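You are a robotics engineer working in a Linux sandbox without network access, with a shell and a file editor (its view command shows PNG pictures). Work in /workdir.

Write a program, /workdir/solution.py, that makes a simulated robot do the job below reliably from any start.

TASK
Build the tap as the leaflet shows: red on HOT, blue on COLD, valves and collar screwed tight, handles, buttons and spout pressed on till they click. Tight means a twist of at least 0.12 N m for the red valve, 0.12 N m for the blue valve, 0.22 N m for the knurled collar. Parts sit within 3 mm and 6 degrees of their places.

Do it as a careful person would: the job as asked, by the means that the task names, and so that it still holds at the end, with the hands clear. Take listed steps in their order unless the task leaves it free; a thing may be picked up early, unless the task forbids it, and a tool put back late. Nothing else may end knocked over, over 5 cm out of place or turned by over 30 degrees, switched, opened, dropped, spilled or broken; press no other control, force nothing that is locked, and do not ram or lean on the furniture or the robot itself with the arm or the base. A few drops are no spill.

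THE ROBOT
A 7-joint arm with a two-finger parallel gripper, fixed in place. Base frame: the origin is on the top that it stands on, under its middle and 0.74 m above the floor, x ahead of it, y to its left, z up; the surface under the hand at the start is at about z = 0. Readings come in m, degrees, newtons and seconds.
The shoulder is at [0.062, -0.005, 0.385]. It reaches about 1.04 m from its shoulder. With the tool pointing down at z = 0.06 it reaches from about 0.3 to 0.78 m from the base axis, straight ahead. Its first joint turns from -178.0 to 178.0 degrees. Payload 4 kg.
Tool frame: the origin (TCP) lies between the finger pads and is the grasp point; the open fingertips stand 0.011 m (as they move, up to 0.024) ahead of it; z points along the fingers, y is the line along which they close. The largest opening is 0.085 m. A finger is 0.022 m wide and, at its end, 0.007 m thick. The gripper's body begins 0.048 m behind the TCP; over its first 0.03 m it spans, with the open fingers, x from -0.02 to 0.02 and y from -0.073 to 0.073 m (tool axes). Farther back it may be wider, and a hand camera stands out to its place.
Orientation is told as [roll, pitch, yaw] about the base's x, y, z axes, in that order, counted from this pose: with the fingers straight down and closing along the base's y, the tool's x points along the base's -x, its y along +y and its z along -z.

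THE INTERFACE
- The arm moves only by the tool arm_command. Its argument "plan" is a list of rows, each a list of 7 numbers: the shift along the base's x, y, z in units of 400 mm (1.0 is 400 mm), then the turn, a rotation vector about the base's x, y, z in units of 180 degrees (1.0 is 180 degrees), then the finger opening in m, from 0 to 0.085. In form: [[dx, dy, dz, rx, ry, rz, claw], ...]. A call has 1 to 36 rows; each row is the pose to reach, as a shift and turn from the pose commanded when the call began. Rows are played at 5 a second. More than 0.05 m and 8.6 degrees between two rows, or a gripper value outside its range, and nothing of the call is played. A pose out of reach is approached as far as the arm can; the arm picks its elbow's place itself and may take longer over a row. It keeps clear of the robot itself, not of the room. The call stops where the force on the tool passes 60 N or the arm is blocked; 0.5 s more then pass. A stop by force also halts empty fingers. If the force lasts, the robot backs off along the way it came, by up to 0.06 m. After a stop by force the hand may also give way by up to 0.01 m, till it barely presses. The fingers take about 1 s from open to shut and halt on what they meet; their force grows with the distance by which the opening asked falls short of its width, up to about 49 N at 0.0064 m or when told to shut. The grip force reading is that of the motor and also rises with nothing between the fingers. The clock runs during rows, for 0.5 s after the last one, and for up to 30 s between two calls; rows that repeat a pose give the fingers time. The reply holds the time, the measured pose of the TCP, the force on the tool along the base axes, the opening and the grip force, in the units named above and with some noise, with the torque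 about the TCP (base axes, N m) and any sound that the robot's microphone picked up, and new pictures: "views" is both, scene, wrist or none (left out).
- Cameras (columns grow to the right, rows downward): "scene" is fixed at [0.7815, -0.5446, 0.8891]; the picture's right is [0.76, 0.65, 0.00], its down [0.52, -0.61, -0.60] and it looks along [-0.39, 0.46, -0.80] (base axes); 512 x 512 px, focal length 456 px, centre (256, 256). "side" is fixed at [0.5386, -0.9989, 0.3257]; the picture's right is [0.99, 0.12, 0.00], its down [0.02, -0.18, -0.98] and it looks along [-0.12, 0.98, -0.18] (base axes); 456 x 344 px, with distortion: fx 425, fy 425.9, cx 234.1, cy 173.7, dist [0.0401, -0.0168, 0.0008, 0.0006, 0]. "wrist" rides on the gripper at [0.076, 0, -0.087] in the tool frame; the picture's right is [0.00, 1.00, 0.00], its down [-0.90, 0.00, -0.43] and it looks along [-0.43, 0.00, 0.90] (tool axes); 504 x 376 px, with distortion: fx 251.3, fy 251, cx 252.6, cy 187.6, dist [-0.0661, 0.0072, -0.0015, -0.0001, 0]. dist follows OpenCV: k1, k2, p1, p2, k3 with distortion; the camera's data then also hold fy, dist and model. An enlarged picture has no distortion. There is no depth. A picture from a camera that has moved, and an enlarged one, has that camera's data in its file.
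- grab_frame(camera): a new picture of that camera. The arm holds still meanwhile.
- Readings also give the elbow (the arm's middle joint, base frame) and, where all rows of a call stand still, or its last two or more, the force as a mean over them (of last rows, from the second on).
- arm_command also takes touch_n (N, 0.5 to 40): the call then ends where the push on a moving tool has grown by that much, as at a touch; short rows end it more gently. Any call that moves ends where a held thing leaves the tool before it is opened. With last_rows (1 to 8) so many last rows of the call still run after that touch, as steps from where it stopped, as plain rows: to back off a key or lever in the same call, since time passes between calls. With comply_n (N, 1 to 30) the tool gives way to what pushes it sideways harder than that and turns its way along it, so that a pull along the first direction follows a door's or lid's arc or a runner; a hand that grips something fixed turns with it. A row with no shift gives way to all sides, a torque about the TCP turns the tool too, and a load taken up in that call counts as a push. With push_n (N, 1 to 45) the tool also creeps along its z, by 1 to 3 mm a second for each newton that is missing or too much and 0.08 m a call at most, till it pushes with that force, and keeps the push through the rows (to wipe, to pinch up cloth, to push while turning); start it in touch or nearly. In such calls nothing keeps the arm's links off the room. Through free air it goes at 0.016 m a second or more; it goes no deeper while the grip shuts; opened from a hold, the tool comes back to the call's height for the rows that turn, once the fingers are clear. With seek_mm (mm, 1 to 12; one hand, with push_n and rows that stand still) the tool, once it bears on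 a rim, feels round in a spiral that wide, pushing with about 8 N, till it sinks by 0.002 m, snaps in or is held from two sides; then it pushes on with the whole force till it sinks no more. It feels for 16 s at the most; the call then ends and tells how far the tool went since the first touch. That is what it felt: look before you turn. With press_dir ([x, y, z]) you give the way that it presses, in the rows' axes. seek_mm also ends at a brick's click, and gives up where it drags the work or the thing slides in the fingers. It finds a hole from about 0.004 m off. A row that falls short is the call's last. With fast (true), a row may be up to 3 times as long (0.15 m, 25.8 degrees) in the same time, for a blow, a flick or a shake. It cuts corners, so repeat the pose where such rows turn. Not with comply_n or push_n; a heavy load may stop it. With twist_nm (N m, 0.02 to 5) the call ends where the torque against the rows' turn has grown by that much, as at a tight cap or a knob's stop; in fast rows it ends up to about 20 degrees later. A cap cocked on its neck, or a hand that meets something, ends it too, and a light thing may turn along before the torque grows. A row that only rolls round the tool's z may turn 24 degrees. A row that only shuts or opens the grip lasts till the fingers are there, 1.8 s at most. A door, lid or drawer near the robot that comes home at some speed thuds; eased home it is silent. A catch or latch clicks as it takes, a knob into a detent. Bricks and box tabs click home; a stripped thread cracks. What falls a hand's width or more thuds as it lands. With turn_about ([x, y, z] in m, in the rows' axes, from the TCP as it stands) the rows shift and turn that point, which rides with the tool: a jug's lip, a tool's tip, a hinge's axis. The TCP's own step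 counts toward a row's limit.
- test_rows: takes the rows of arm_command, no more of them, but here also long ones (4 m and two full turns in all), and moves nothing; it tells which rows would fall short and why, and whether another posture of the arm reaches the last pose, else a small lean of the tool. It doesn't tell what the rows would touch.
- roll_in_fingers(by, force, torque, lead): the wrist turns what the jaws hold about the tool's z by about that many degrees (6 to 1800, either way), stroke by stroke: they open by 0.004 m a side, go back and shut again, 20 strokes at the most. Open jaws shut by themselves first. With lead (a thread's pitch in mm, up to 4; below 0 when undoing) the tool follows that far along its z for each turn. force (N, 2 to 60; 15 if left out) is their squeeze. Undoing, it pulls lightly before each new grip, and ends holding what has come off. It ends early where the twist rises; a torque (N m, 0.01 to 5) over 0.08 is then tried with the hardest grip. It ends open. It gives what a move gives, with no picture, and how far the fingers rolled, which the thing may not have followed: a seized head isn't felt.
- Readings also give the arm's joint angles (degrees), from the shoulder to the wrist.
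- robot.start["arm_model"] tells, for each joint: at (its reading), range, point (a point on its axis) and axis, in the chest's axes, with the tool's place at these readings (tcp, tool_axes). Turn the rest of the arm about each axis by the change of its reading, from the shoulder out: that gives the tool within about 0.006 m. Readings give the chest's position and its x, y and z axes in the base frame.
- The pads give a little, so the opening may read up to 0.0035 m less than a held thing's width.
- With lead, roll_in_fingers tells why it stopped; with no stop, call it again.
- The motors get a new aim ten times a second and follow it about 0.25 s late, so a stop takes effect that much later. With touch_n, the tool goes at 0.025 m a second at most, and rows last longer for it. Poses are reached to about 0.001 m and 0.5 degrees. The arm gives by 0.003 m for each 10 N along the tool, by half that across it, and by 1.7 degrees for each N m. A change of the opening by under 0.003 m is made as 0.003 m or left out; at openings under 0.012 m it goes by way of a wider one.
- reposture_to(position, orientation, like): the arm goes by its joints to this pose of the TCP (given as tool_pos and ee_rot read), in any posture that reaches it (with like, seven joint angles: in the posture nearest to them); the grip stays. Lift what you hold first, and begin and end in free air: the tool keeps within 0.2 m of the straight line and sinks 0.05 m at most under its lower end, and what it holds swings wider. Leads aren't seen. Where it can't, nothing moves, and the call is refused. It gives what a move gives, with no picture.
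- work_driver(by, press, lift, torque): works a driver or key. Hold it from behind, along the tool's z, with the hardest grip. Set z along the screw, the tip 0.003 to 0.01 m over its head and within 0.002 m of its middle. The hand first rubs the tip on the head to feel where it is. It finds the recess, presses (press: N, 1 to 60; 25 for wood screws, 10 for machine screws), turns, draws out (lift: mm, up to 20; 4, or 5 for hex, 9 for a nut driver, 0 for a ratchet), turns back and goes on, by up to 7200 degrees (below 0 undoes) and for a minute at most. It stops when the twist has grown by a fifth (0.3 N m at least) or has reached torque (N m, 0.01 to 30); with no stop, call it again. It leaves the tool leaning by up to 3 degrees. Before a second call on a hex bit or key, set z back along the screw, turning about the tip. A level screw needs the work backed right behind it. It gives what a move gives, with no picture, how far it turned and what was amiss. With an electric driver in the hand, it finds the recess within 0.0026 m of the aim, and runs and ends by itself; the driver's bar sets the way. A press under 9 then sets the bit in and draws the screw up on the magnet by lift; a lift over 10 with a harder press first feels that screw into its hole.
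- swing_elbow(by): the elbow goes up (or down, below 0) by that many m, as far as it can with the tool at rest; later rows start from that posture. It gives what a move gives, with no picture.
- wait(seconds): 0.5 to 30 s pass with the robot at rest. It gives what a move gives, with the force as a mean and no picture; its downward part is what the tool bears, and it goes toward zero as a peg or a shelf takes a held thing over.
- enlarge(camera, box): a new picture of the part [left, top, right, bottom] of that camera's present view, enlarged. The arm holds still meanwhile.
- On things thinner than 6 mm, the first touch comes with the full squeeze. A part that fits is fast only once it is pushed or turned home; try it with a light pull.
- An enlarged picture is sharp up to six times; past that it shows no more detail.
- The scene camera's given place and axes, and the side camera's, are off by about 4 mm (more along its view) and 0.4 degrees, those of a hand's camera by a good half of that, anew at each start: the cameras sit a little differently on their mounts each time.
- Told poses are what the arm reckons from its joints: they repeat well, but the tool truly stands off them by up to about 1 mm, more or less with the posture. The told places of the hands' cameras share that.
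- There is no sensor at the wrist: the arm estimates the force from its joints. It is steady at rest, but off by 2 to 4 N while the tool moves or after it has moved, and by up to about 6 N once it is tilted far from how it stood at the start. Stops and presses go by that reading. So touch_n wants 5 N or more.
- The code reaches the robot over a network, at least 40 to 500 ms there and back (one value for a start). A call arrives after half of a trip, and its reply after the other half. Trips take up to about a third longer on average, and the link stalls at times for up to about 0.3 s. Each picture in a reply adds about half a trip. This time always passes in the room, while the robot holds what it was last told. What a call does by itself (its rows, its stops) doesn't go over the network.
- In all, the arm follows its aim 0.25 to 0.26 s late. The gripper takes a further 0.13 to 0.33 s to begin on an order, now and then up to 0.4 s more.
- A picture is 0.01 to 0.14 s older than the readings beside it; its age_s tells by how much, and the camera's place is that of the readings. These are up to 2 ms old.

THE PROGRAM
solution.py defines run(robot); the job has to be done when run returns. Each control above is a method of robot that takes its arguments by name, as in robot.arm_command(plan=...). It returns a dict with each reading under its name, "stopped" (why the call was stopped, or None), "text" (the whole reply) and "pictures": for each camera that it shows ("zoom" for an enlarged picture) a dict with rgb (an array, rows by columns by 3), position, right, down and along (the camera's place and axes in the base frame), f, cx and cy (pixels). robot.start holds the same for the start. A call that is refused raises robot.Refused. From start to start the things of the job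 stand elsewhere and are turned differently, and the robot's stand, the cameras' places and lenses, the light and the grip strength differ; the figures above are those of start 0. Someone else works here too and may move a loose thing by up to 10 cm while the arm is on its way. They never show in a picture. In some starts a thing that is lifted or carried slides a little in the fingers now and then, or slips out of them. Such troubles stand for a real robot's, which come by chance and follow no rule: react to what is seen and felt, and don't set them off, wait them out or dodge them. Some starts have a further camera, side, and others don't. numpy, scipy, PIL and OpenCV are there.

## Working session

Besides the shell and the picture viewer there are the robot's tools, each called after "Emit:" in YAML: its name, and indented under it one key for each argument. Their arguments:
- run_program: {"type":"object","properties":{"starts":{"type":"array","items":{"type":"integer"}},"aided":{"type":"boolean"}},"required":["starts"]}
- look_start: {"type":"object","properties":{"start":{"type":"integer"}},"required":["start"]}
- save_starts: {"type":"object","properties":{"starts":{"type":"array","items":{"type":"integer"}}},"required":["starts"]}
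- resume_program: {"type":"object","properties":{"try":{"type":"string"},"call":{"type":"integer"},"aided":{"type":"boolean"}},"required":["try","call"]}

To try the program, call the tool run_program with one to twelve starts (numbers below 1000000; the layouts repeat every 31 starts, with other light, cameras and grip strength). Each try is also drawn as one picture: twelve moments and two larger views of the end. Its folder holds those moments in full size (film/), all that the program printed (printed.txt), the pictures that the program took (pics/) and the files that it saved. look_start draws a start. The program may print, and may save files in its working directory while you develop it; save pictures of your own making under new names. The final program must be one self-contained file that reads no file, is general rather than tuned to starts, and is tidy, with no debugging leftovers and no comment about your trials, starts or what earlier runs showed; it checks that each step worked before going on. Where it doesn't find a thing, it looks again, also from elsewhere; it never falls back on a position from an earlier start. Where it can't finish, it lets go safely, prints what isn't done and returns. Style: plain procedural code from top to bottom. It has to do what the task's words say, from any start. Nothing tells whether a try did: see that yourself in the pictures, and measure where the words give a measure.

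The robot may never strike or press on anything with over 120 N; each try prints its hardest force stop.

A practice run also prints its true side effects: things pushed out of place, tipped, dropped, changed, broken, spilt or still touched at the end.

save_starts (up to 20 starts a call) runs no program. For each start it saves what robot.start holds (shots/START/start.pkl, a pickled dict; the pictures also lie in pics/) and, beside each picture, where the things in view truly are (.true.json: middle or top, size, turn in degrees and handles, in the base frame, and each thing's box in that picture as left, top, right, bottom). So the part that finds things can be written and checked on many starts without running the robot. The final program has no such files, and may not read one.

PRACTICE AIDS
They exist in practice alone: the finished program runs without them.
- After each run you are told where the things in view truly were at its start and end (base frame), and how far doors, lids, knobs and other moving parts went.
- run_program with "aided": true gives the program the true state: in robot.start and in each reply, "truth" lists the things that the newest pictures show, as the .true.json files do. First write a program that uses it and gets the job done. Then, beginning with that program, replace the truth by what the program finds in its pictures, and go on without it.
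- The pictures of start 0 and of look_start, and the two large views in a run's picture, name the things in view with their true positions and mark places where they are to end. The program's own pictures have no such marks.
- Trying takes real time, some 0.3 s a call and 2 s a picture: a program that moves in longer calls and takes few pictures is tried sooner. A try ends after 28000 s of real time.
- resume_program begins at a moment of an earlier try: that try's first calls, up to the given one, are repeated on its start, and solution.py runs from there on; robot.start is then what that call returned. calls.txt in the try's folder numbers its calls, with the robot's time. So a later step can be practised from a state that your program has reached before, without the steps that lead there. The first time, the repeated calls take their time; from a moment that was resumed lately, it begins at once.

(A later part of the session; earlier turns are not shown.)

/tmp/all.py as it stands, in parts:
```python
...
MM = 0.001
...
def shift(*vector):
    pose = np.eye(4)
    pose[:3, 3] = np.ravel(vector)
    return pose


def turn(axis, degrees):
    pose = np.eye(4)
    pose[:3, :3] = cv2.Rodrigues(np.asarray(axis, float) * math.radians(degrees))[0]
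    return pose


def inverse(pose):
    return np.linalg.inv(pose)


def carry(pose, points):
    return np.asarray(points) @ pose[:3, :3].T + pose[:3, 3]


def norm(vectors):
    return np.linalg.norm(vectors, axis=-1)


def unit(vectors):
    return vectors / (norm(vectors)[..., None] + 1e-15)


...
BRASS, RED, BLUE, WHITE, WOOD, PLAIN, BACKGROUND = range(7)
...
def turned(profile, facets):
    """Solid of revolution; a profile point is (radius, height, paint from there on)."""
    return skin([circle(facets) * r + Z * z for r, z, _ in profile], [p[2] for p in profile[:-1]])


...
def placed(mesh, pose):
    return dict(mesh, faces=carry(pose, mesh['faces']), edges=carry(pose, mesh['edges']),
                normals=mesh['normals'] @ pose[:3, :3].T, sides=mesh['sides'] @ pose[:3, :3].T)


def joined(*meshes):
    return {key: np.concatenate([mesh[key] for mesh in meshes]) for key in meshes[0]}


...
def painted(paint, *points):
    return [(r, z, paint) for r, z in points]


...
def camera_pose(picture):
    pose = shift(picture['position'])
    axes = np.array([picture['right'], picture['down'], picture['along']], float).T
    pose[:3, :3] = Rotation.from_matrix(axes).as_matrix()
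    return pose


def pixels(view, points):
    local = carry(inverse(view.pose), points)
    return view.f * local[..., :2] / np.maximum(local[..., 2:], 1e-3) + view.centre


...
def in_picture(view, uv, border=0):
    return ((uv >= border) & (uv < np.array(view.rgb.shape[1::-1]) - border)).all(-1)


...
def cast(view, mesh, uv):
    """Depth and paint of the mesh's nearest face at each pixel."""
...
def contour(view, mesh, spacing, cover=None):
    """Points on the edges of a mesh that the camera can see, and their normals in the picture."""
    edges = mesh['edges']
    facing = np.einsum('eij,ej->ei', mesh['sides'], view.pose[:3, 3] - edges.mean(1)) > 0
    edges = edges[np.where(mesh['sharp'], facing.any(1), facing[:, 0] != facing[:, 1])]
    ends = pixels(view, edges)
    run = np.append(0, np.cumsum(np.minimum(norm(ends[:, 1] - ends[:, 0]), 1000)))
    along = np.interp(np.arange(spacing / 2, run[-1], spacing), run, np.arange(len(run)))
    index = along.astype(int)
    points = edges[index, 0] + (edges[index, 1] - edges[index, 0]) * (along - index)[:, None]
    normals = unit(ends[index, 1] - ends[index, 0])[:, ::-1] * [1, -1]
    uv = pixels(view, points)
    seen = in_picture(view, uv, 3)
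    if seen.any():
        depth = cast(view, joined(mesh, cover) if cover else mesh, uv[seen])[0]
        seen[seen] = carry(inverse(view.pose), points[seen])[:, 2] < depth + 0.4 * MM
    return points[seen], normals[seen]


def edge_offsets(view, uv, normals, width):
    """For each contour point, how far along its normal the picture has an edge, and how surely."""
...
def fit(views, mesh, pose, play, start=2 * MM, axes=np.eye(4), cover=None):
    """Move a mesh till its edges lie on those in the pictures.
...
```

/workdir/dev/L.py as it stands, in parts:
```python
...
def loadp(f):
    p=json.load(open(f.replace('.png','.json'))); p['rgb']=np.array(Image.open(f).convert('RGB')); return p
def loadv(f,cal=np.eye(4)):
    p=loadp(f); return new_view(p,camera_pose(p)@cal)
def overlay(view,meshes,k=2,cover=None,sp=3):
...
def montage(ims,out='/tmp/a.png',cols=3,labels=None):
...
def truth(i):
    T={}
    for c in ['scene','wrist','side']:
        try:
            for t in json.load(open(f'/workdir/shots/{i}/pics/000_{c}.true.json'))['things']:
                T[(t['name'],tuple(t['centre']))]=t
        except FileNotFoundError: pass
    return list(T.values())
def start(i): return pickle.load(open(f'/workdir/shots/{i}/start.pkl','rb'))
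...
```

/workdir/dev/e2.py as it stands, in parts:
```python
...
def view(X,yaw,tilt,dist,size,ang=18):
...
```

View /tmp/a.png

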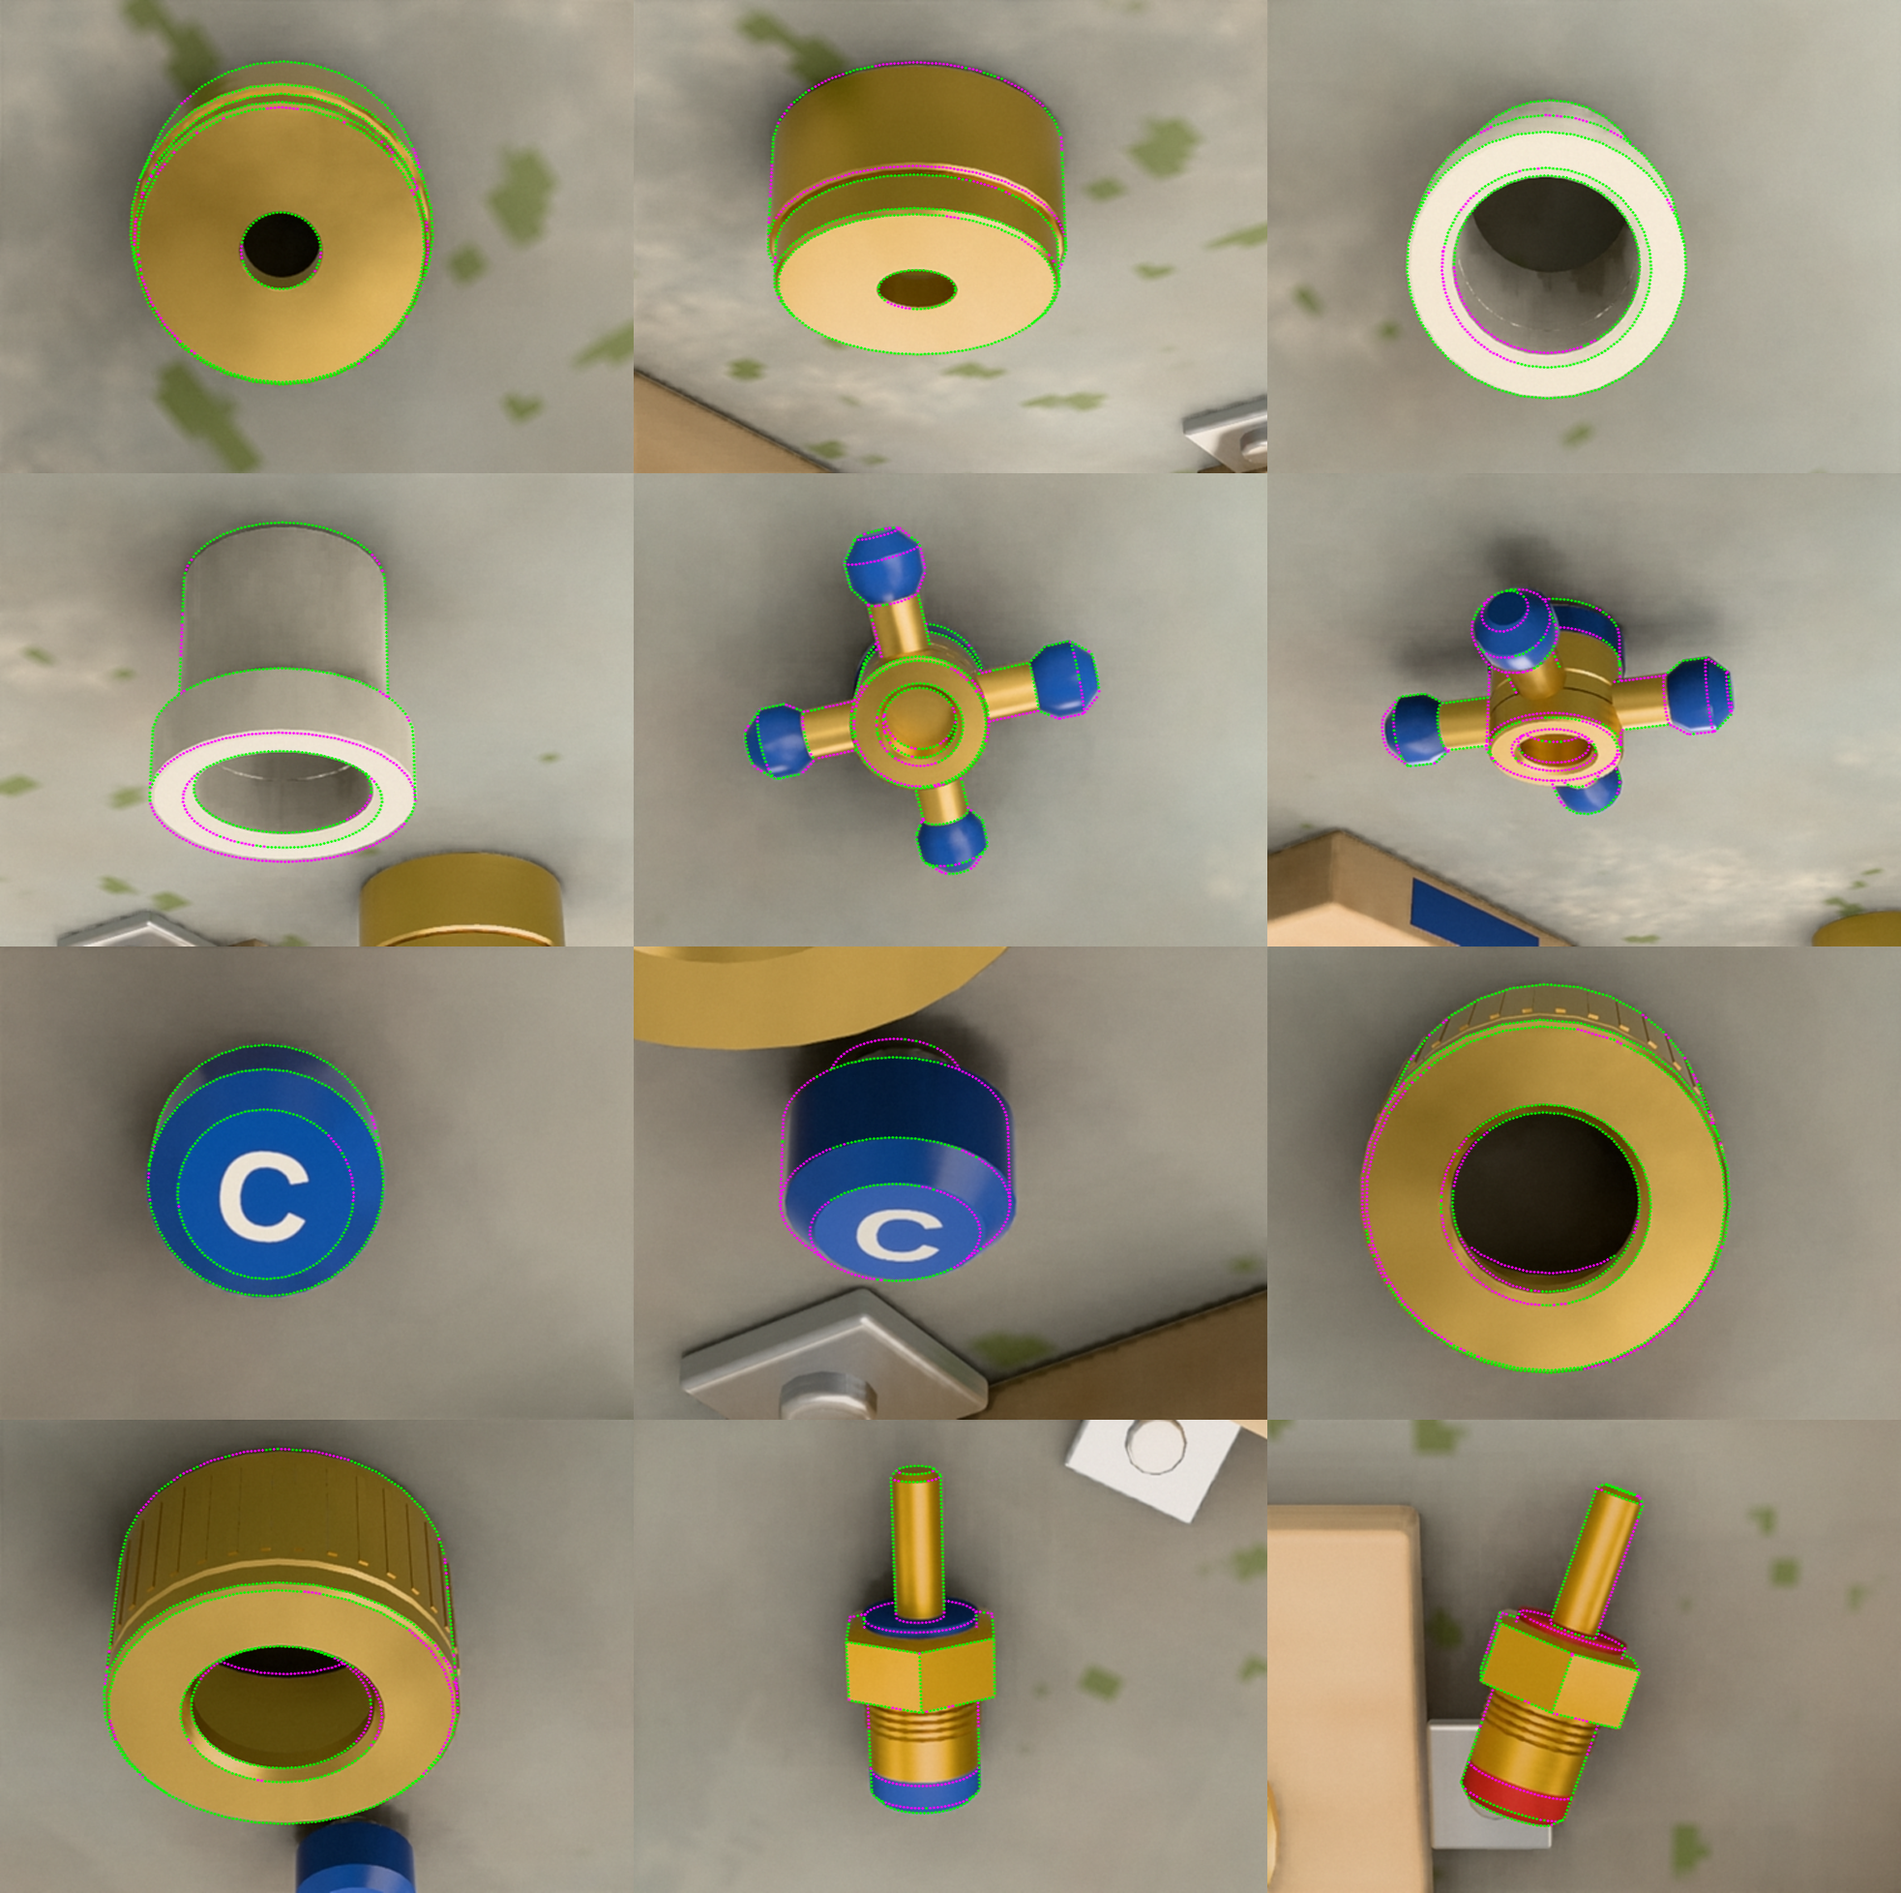

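```bash
cd /workdir/dev; python - <<'E'
from L import *
S={}
for i in range(16):
    for t in truth(i): S.setdefault(t['name'],set()).add(tuple(t['size']))
for k,v in S.items(): print(k,v)
print({tuple(np.round(start(i)['arm_model']['point'][0],4))+tuple(start(i)['chest position']) for i in range(16)})
for i in range(16):
    s=start(i); T=shift(s['tool_pos']); T[:3,:3]=Rotation.from_euler('xyz',s['ee_rot'],degrees=True).as_matrix()@np.diag([-1,1,-1])
    M=inverse(T)@camera_pose(s['pictures']['wrist']); print(M[:3,3],M[:3,2],end=' | ')
fs=sorted(glob.glob('/workdir/runs/008_start2/pics/*zoom*png'))+sorted(glob.glob('/workdir/runs/003_start0/pics/*zoom*png'))
montage([cv2.resize(loadp(f)['rgb'],(252,188)) for f in fs],cols=8,labels=[f[14:17]+' '+f[-12:-9] for f in fs])
E
grep -h " w 0.0" ../runs/008_start2/printed.txt | awk '{for(i=1;i<NF;i++) if($i=="w" && $(i+2)>35) print $(i+1)}' | sort | uniq -c
```

```text
valve shroud {(0.037, 0.037, 0.02)}
white spout liner {(0.032, 0.032, 0.031)}
red valve {(0.028, 0.024, 0.056)}
red cross handle {(0.058, 0.058, 0.022)}
red index button {(0.019, 0.019, 0.016)}
blue valve {(0.028, 0.024, 0.056)}
blue cross handle {(0.058, 0.058, 0.022)}
blue index button {(0.019, 0.019, 0.016)}
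knurled collar {(0.043, 0.043, 0.024)}
swan neck spout {(0.024, 0.126, 0.158)}
leaflet {(0.42, 0.193, 0.265)}
{(np.float64(0.06), np.float64(0.0), np.float64(-0.1283), -0.0001, -0.0001, 0.3848), (np.float64(0.06), np.float64(0.0), np.float64(-0.1283), 0.0002, 0.0002, 0.3848), (np.float64(0.06), np.float64(0.0), np.float64(-0.1283), -0.0002, -0.0, 0.3847), (np.float64(0.06), np.float64(0.0), np.float64(-0.1283), 0.0001, 0.0, 0.385), (np.float64(0.06), np.float64(0.0), np.float64(-0.1283), -0.0, 0.0001, 0.3848), (np.float64(0.06), np.float64(0.0), np.float64(-0.1283), 0.0001, 0.0002, 0.3848), (np.float64(0.06), np.float64(0.0), np.float64(-0.1283), -0.0, 0.0, 0.3849), (np.float64(0.06), np.float64(0.0), np.float64(-0.1283), -0.0001, -0.0001, 0.385), (np.float64(0.06), np.float64(0.0), np.float64(-0.1283), -0.0, 0.0001, 0.3849), (np.float64(0.06), np.float64(0.0), np.float64(-0.1283), -0.0001, 0.0, 0.3847), (np.float64(0.06), np.float64(0.0), np.float64(-0.1283), -0.0, -0.0001, 0.3848), (np.float64(0.06), np.float64(0.0), np.float64(-0.1283), 0.0001, -0.0, 0.3848), (np.float64(0.06), np.float64(0.0), np.float64(-0.1283), -0.0001, 0.0001, 0.3849), (np.float64(0.06), np.float64(0.0), np.float64(-0.1283), 0.0, 0.0, 0.3847)}
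[ 0.0747  0.0009 -0.0864] [-0.4316 -0.0006  0.9021] | [ 0.0762  0.0016 -0.0865] [-0.4308 -0.0016  0.9025] | [ 0.0754 -0.0008 -0.0868] [-0.4304  0.0015  0.9026] | [ 0.077  -0.0004 -0.0868] [-0.431  -0.0001  0.9024] | [ 0.0769 -0.0003 -0.0868] [-0.4303  0.0012  0.9027] | [ 0.0765 -0.0006 -0.0867] [-0.4294  0.      0.9031] | [ 0.0745  0.0002 -0.0867] [-0.43    0.0001  0.9028] | [ 0.075   0.0006 -0.0865] [-0.4302  0.0005  0.9027] | [ 0.077  -0.0004 -0.0869] [-0.43   -0.0009  0.9028] | [ 0.0752  0.0009 -0.0868] [-0.4295  0.001   0.9031] | [ 0.0765 -0.0005 -0.0868] [-0.4316  0.0019  0.9021] | [ 0.0738  0.0003 -0.0868] [-0.4301  0.0004  0.9028] | [ 0.0752 -0.0009 -0.087 ] [-0.4297  0.0013  0.903 ] | [ 0.0748  0.0004 -0.0869] [-0.431   0.0019  0.9024] | [ 0.075   0.0008 -0.0866] [-0.4284  0.0006  0.9036] | [ 0.0758 -0.0015 -0.0862] [-0.4295  0.0001  0.9031] |      11 0.0183
      7 0.0368
      1 0.0519
      1 0.0577
      9 0.058
```

View /tmp/a.png

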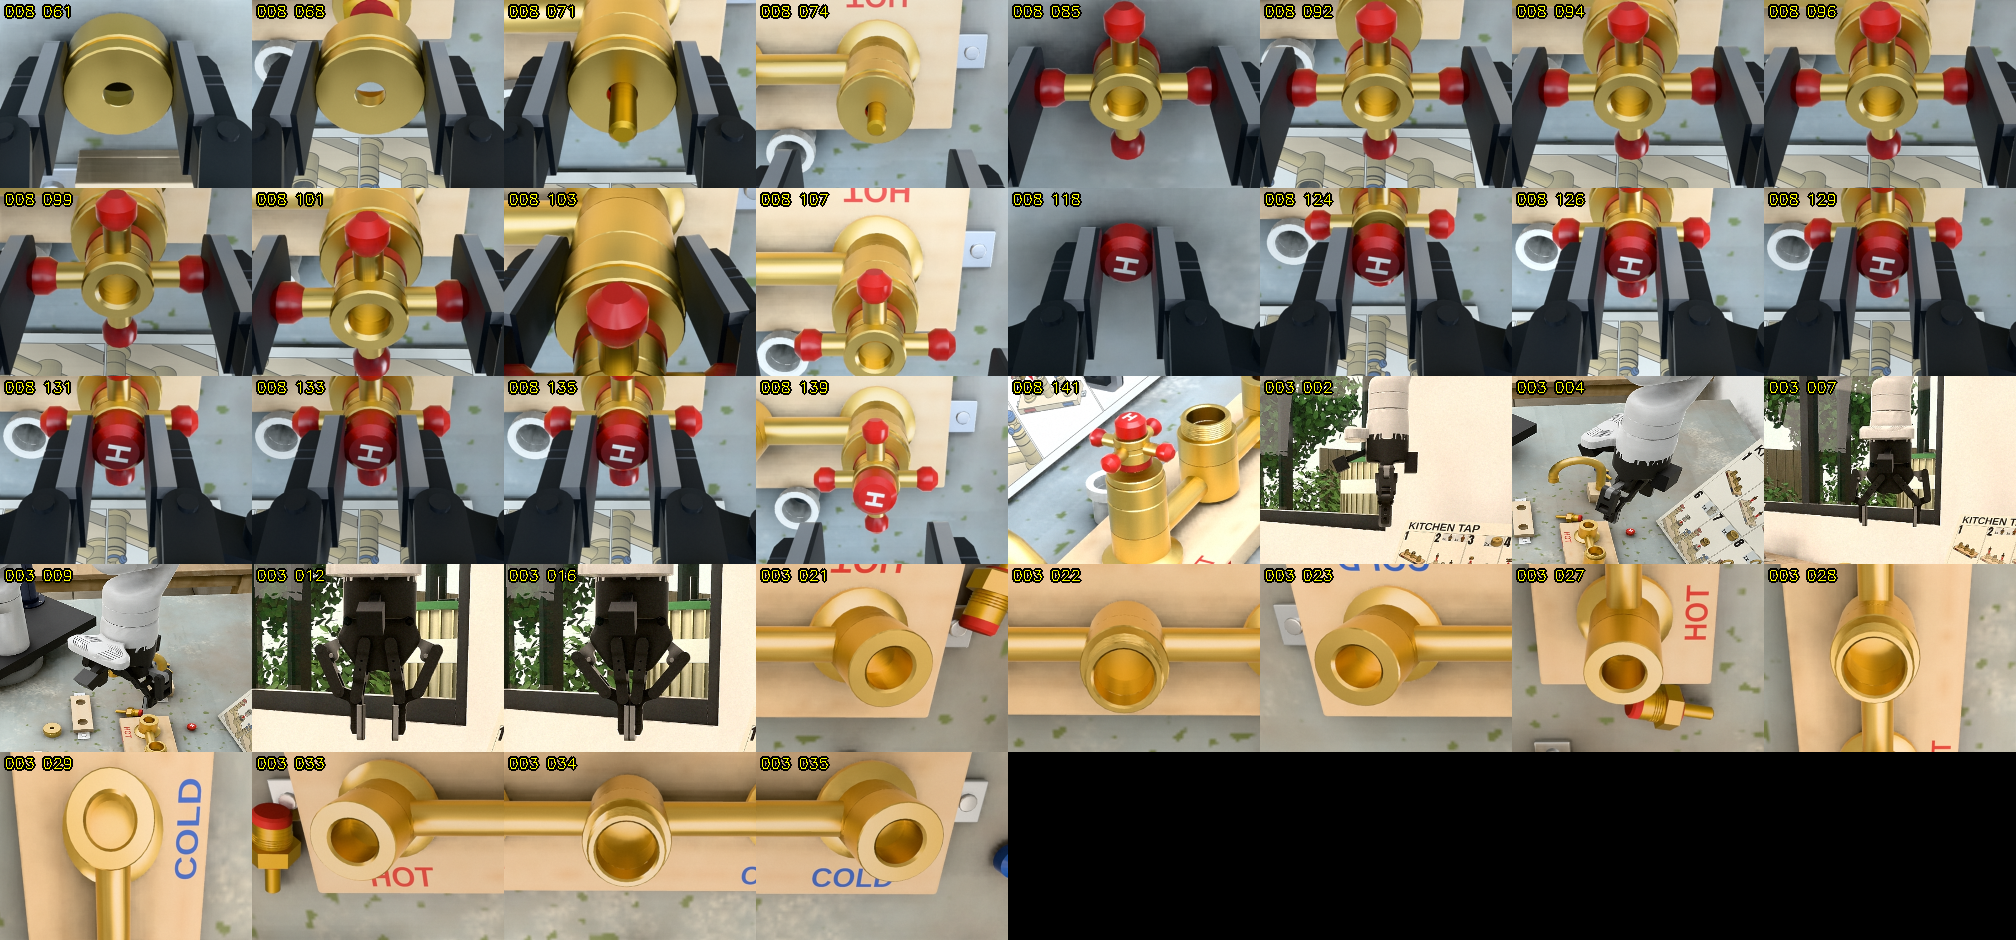

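```bash
cd /workdir/dev; python - <<'E'
from L import *
import re,ast
rows=[]
for l in open('../runs/004_start0/printed.txt'):
    m=re.match(r"\S* ?t=([\d.]+) (\[.*?\]) (\[.*?\])",l)
    if m: 
        T=shift(ast.literal_eval(m[2])); T[:3,:3]=Rotation.from_euler('xyz',ast.literal_eval(m[3]),degrees=True).as_matrix()@np.diag([-1,1,-1]); rows.append(T)
for f in sorted(glob.glob('../runs/004_start0/pics/*zoom*png')):
    C=camera_pose(loadp(f))
    Ms=[inverse(T)@C for T in rows]
    M=min(Ms,key=lambda M:norm(M[:3,3]-[.076,0,-.087])+0.1*norm(M[:3,2]-[-.43,0,.9]))
    print(M[:3,3]*1000,M[:3,2],M[:3,0])
E
```

```text
[ 74.9699  -0.6372 -86.9379] [-0.4294 -0.002   0.9031] [-0.0009  1.      0.0018]
[ 75.1285  -0.9375 -86.5321] [-0.4281 -0.0006  0.9038] [0.0004 1.     0.0008]
[ 75.3237  -1.3358 -86.2376] [-0.4306  0.0007  0.9026] [ 0.0004  1.     -0.0006]
[ 75.0046  -1.0244 -85.907 ] [-0.4294  0.0005  0.9031] [ 0.0008  1.     -0.0001]
[ 74.8405  -0.8938 -86.441 ] [-0.4307 -0.0007  0.9025] [-0.0008  1.      0.0004]
[ 75.5286  -0.6655 -85.829 ] [-0.43   -0.0012  0.9028] [-0.0003  1.      0.0012]
[ 74.8842  -0.7114 -86.2405] [-0.4308 -0.0009  0.9024] [-0.0005  1.      0.0008]
[ 75.367   -0.8396 -86.0675] [-0.4294  0.0004  0.9031] [-0.0007  1.     -0.0008]
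[ 75.1967  -1.1506 -86.2314] [-0.43   -0.0001  0.9028] [0.0006 1.     0.0005]
[ 75.0866  -0.8855 -86.6684] [-0.4281 -0.0019  0.9037] [-0.001   1.      0.0016]
[ 74.6649  -1.045  -86.7288] [-0.4288 -0.0008  0.9034] [0.0011 1.     0.0014]
[ 74.6029  -0.4319 -85.7811] [-0.4288 -0.0003  0.9034] [0.001  1.     0.0008]
[ 76.2731  -1.003  -86.6627] [-0.4292  0.0002  0.9032] [-0.0003  1.     -0.0003]
[ 75.6447  -1.0476 -86.5765] [-0.4297 -0.      0.903 ] [-0.0004  1.     -0.0001]
[ 75.2909  -0.143  -86.0133] [-0.4305 -0.0005  0.9026] [0.0002 1.     0.0006]
[ 74.4911   0.263  -86.7236] [-0.4301  0.0001  0.9028] [0.0007 1.     0.0002]
[ 74.8031  -0.0327 -85.9417] [-0.4306 -0.0013  0.9025] [-0.0001  1.      0.0014]
[ 74.7059  -0.116  -86.0018] [-0.4306 -0.0013  0.9026] [0.     1.     0.0014]
[ 74.7059  -0.116  -86.0018] [-0.4305 -0.0013  0.9026] [0.     1.     0.0014]
[ 74.7059  -0.116  -86.0018] [-0.4305 -0.0012  0.9026] [0.     1.     0.0013]
```

```bash
cd /workdir/dev; cat > shp.py <<'E'
from L import *
def contour2(view, mesh, spacing, cover=None):
    idx=np.arange(len(mesh['edges'])); edges = mesh['edges']
    facing = np.einsum('eij,ej->ei', mesh['sides'], view.pose[:3, 3] - edges.mean(1)) > 0
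    k=np.where(mesh['sharp'], facing.any(1), facing[:, 0] != facing[:, 1]); edges=edges[k]; idx=idx[k]
    ends = pixels(view, edges)
    run = np.append(0, np.cumsum(np.minimum(norm(ends[:, 1] - ends[:, 0]), 1000)))
    along = np.interp(np.arange(spacing / 2, run[-1], spacing), run, np.arange(len(run)))
    index = along.astype(int); fr=along-index
    points = edges[index, 0] + (edges[index, 1] - edges[index, 0]) * fr[:, None]
    normals = unit(ends[index, 1] - ends[index, 0])[:, ::-1] * [1, -1]
    uv = pixels(view, points); seen = in_picture(view, uv, 3)
    depth = cast(view, joined(mesh, cover) if cover else mesh, uv[seen])[0]
    seen[seen] = carry(inverse(view.pose), points[seen])[:, 2] < depth + 0.4 * MM
    return idx[index][seen],fr[seen],normals[seen]
def shapefit(make,d0,sig,items,widths=(3,3,2,2,1.5,1.5,1.2,1,1,1),tilt=2):
    d0=np.array(d0,float); d=d0.copy(); n=len(d); sig=np.array(sig,float)*np.ones(n)
    items=[[v,fit([v],make(d),T,[.003,.003,.002,tilt,tilt,5],start=st)[0]] for v,T,st in items]
    for w in widths:
        m=make(d); ms=[make(d+np.eye(n)[i]*0.01) for i in range(n)]
        N=n+6*len(items); A=np.zeros((N,N)); b=np.zeros(N); A[:n,:n]=np.diag(1/sig**2); b[:n]=-(d-d0)/sig**2
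        qs=[]
        for j,(v,T) in enumerate(items):
            idx,fr,nr=contour2(v,placed(m,T),3)
            P=lambda m,T: pixels(v,carry(T,m['edges'][idx,0]*(1-fr[:,None])+m['edges'][idx,1]*fr[:,None]))
            uv=P(m,T); o,wt=edge_offsets(v,uv,nr,w); qs.append(round(wt.mean(),2))
            J=np.zeros((len(uv),N))
            for i in range(n): J[:,i]=((P(ms[i],T)-uv)*nr).sum(1)/0.01
            for i in range(6):
                D=shift(np.eye(3)[i]*1e-5) if i<3 else turn(np.eye(3)[i-3],0.01)
                J[:,n+6*j+i]=((P(m,T@D)-uv)*nr).sum(1)/0.01
            A+=0.3*(J.T*wt)@J; b+=0.3*(J.T*wt)@o
            A[n+6*j:n+6*j+6,n+6*j:n+6*j+6]+=np.eye(6)*2
        s=np.linalg.solve(A,b); d+=s[:n]
        for j,it in enumerate(items):
            x=s[n+6*j:n+6*j+6]; it[1]=it[1]@shift(x[:3]*MM)@turn(x[3:],1)
    print(qs); print(d0); print(d.round(2))
    return d,items
def V(run,n,cal=np.eye(4)): return loadv(glob.glob('/workdir/runs/%03d_*/pics/%03d_zoom.png'%(run,n))[0],cal)
def V0(n): return V(4,n,CAL0)
E
cat > f2.py <<'E'
from shp import *
O=shift(0.0014,0.0013,-0.0008)
ims=[]
def show(make,d,items):
    for v,T in items: ims.append(overlay(v,[placed(make(d),T)],1)); print('   ',T[:3,3],T[:3,2])
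def lying(c,yaw): return shift(c[0],c[1],0.012)@turn(Z,yaw)@turn(X,90)@turn(Z,30)@shift(0,0,-0.028)
mk=lambda d: turned(painted(BRASS,(15,0),(d[0],0),(d[0],d[1]),(d[2],d[3]),(d[2],d[4]),(d[5],20),(d[6],20),(d[6],d[7]),(15,d[7]),(15,0)),48)
T=O@shift(0.418,-0.153,0)
d,it=shapefit(mk,[18.5,14.5,17.5,15.2,19.5,17,4.75,17],[.03,.5,.3,.5,.3,.3,.3,2],[(V0(6),T,.001),(V0(8),T,.001),(V(8,68),shift(.3886,-.0214,.11),.004),(V(8,61),shift(.498,-.183,0),.003)]); show(mk,d,it)
mk=lambda d: turned(painted(WHITE,(d[5],0),(d[0],0),(d[0],d[1]),(d[2],d[1]),(d[2],d[3]),(d[4],d[3]),(d[5],d[6]),(d[5],0)),48)
T=O@shift(0.334,-0.201,0)
d,it=shapefit(mk,[13,23,15.8,31.3,12,10.75,30],[.3,.5,.2,.3,.3,.3,.5],[(V0(11),T,.001),(V0(14),T,.001),(V(9,164),shift(.386,.066,0),.003),(V(9,171),shift(.453,.043,.089),.003)]); show(mk,d,it)
def mk(d):
    hub = (painted(BLUE,(4.3, 0), (d[0], 0))+ painted(BRASS, (d[0], d[1]), (d[0], d[2]), (d[3], 22), (d[4], 22), (d[5], d[6]), (d[5], 15), (0, 15)))
    arm = turned(painted(BRASS, (d[7], 10)) + painted(BLUE, (d[7], d[8]), (d[9], d[10]), (d[9], d[11]), (d[12], 29), (0, 29)),18)
    return joined(turned(hub, 48), *[placed(arm, turn(Z, yaw) @ shift(0, 0, d[13] * MM) @ turn(Y, 90)) for yaw in range(0, 360, 90)])
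T=O@shift(0.528,-0.276,0)@turn(Z,23)
d,it=shapefit(mk,[11,5.5,21.5,10.5,6.9,5.85,21,4,19,6,22,26,3,15],.7,[(V0(19),T,.001),(V0(22),T,.001),(V(8,85),shift(.74,.192,0)@turn(Z,48),.003),(V(8,107),shift(.389,-.021,.093)@turn(Z,45),.003)]); show(mk,d,it)
mk=lambda d: turned(painted(BLUE,(0,0),(d[0],0),(d[0],d[1]),(d[2],d[1]),(d[2],d[3]),(d[4],16),(0,16)),48)
T=O@shift(0.61,-0.218,0)
d,it=shapefit(mk,[5.5,5.3,9.4,13.3,7],[.5,.5,.1,.5,.5],[(V0(27),T,.001),(V0(30),T,.001),(V(8,118),shift(.609,.249,0),.003),(V(8,139),shift(.389,-.021,.112),.002)]); show(mk,d,it)
mk=lambda d: turned(painted(BRASS,(d[6],d[7]),(17.5,d[7]),(17.5,0),(d[0],0),(d[0],d[1]),(d[2],d[3]),(d[4],d[3]),(d[6],d[5]),(d[6],d[7])),48)
T=O@shift(0.63,-0.271,0)
d,it=shapefit(mk,[21.4,23.7,20.9,24.3,12.25,23,11,20],[.1,.5,.5,.3,.5,.5,.5,2],[(V0(32),T,.001),(V0(35),T,.001),(V(9,187),shift(.707,.303,0),.003),(V(12,268),shift(.453,.043,.071),.003)]); show(mk,d,it)
def mk(d):
    barrel = painted(BLUE, (0, 0), (d[0], 0), (d[1], d[2])) + painted(BRASS, (d[1], d[3]), (d[1], d[4]))
    hexagon = painted(BRASS, (0, d[4]), (13.85, d[4]), (13.85, d[5]), (0, d[5]))
    stem = painted(BLUE, (d[6], d[5]), (d[6], d[7])) + painted(BRASS, (d[8], d[7]), (d[8], d[9]), (d[10], 56), (0, 56))
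    return joined(turned(barrel, 32), turned(hexagon, 6), turned(stem, 32))
d,it=shapefit(mk,[7.8,9.3,1.5,5.5,20,30,9.3,32,4,55,3],.7,[(V0(48),O@lying((0.319,0.221),71),.002),(V0(63),O@lying((0.366,0.033),-64),.002)],tilt=10); show(mk,d,it)
montage(ims,cols=4)
E
python f2.py
```

```text
[np.float64(0.8), np.float64(0.76), np.float64(0.75), np.float64(0.79)]
[18.5  14.5  17.5  15.2  19.5  17.    4.75 17.  ]
[18.55 13.79 17.47 14.5  19.13 17.11  4.88 15.42]
    [ 0.4195 -0.1517 -0.0012] [-0.0041 -0.0004  1.    ]
    [ 0.4192 -0.1502 -0.0016] [-0.0034 -0.0034  1.    ]
    [ 0.3896 -0.0194  0.1129] [-0.0127 -0.0051  0.9999]
    [ 0.4987 -0.1809  0.003 ] [-0.008  -0.0059  1.    ]
[np.float64(0.81), np.float64(0.76), np.float64(0.57), np.float64(0.53)]
[13.   23.   15.8  31.3  12.   10.75 30.  ]
[12.9  22.61 15.97 31.21 12.08 10.82 30.15]
    [ 0.3354 -0.1996 -0.0007] [-0.0004 -0.0039  1.    ]
    [ 0.3354 -0.2004 -0.0006] [-0.0048  0.0145  0.9999]
    [0.3888 0.0675 0.0034] [-0.0046 -0.0033  1.    ]
    [0.4543 0.0442 0.0919] [ 0.     -0.0031  1.    ]
[np.float64(0.73), np.float64(0.71), np.float64(0.74), np.float64(0.73)]
[11.    5.5  21.5  10.5   6.9   5.85 21.    4.   19.    6.   22.   26.    3.   15.  ]
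[11.02  5.59 21.11 10.54  6.87  6.29 20.47  4.15 19.1   5.85 22.24 26.02  2.85 14.04]
    [ 0.5298 -0.2748 -0.0003] [-0.0004  0.0051  1.    ]
    [ 0.5296 -0.2757 -0.0002] [-0.0043  0.0049  1.    ]
    [0.742  0.1933 0.0039] [-0.0023  0.0025  1.    ]
    [ 0.3904 -0.0198  0.0972] [-0.0133  0.0029  0.9999]
[np.float64(0.93), np.float64(0.86), np.float64(0.74), np.float64(0.88)]
[ 5.5  5.3  9.4 13.3  7. ]
[ 4.78  5.37  9.46 13.41  6.98]
    [ 0.6114 -0.2173  0.    ] [-0.0036  0.0005  1.    ]
    [ 0.6109 -0.2174 -0.0011] [-0.0027 -0.0008  1.    ]
    [0.6114 0.2497 0.003 ] [0.0081 0.018  0.9998]
    [ 0.3908 -0.0193  0.1148] [-0.0089 -0.006   0.9999]
[np.float64(0.83), np.float64(0.87), np.float64(0.86), np.float64(0.76)]
[21.4  23.7  20.9  24.3  12.25 23.   11.   20.  ]
[21.35 21.91 20.8  23.19 12.22 21.91 11.03 20.  ]
    [ 0.6317 -0.2702  0.002 ] [-0.0077  0.0001  1.    ]
    [ 0.6315 -0.2713  0.0016] [-0.0044  0.0011  1.    ]
    [0.7058 0.3044 0.005 ] [ 0.0009 -0.0083  1.    ]
    [0.4491 0.0397 0.0761] [0.0102 0.0002 0.9999]
[np.float64(0.8), np.float64(0.78)]
[ 7.8  9.3  1.5  5.5 20.  30.   9.3 32.   4.  55.   3. ]
[ 7.42  9.4   0.66  6.1  20.   30.11  9.37 32.6   3.83 54.85  2.63]
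    [0.2943 0.2317 0.0128] [ 0.948  -0.3182  0.0107]
    [0.3918 0.0453 0.0171] [-0.8894 -0.4267 -0.1639]
```

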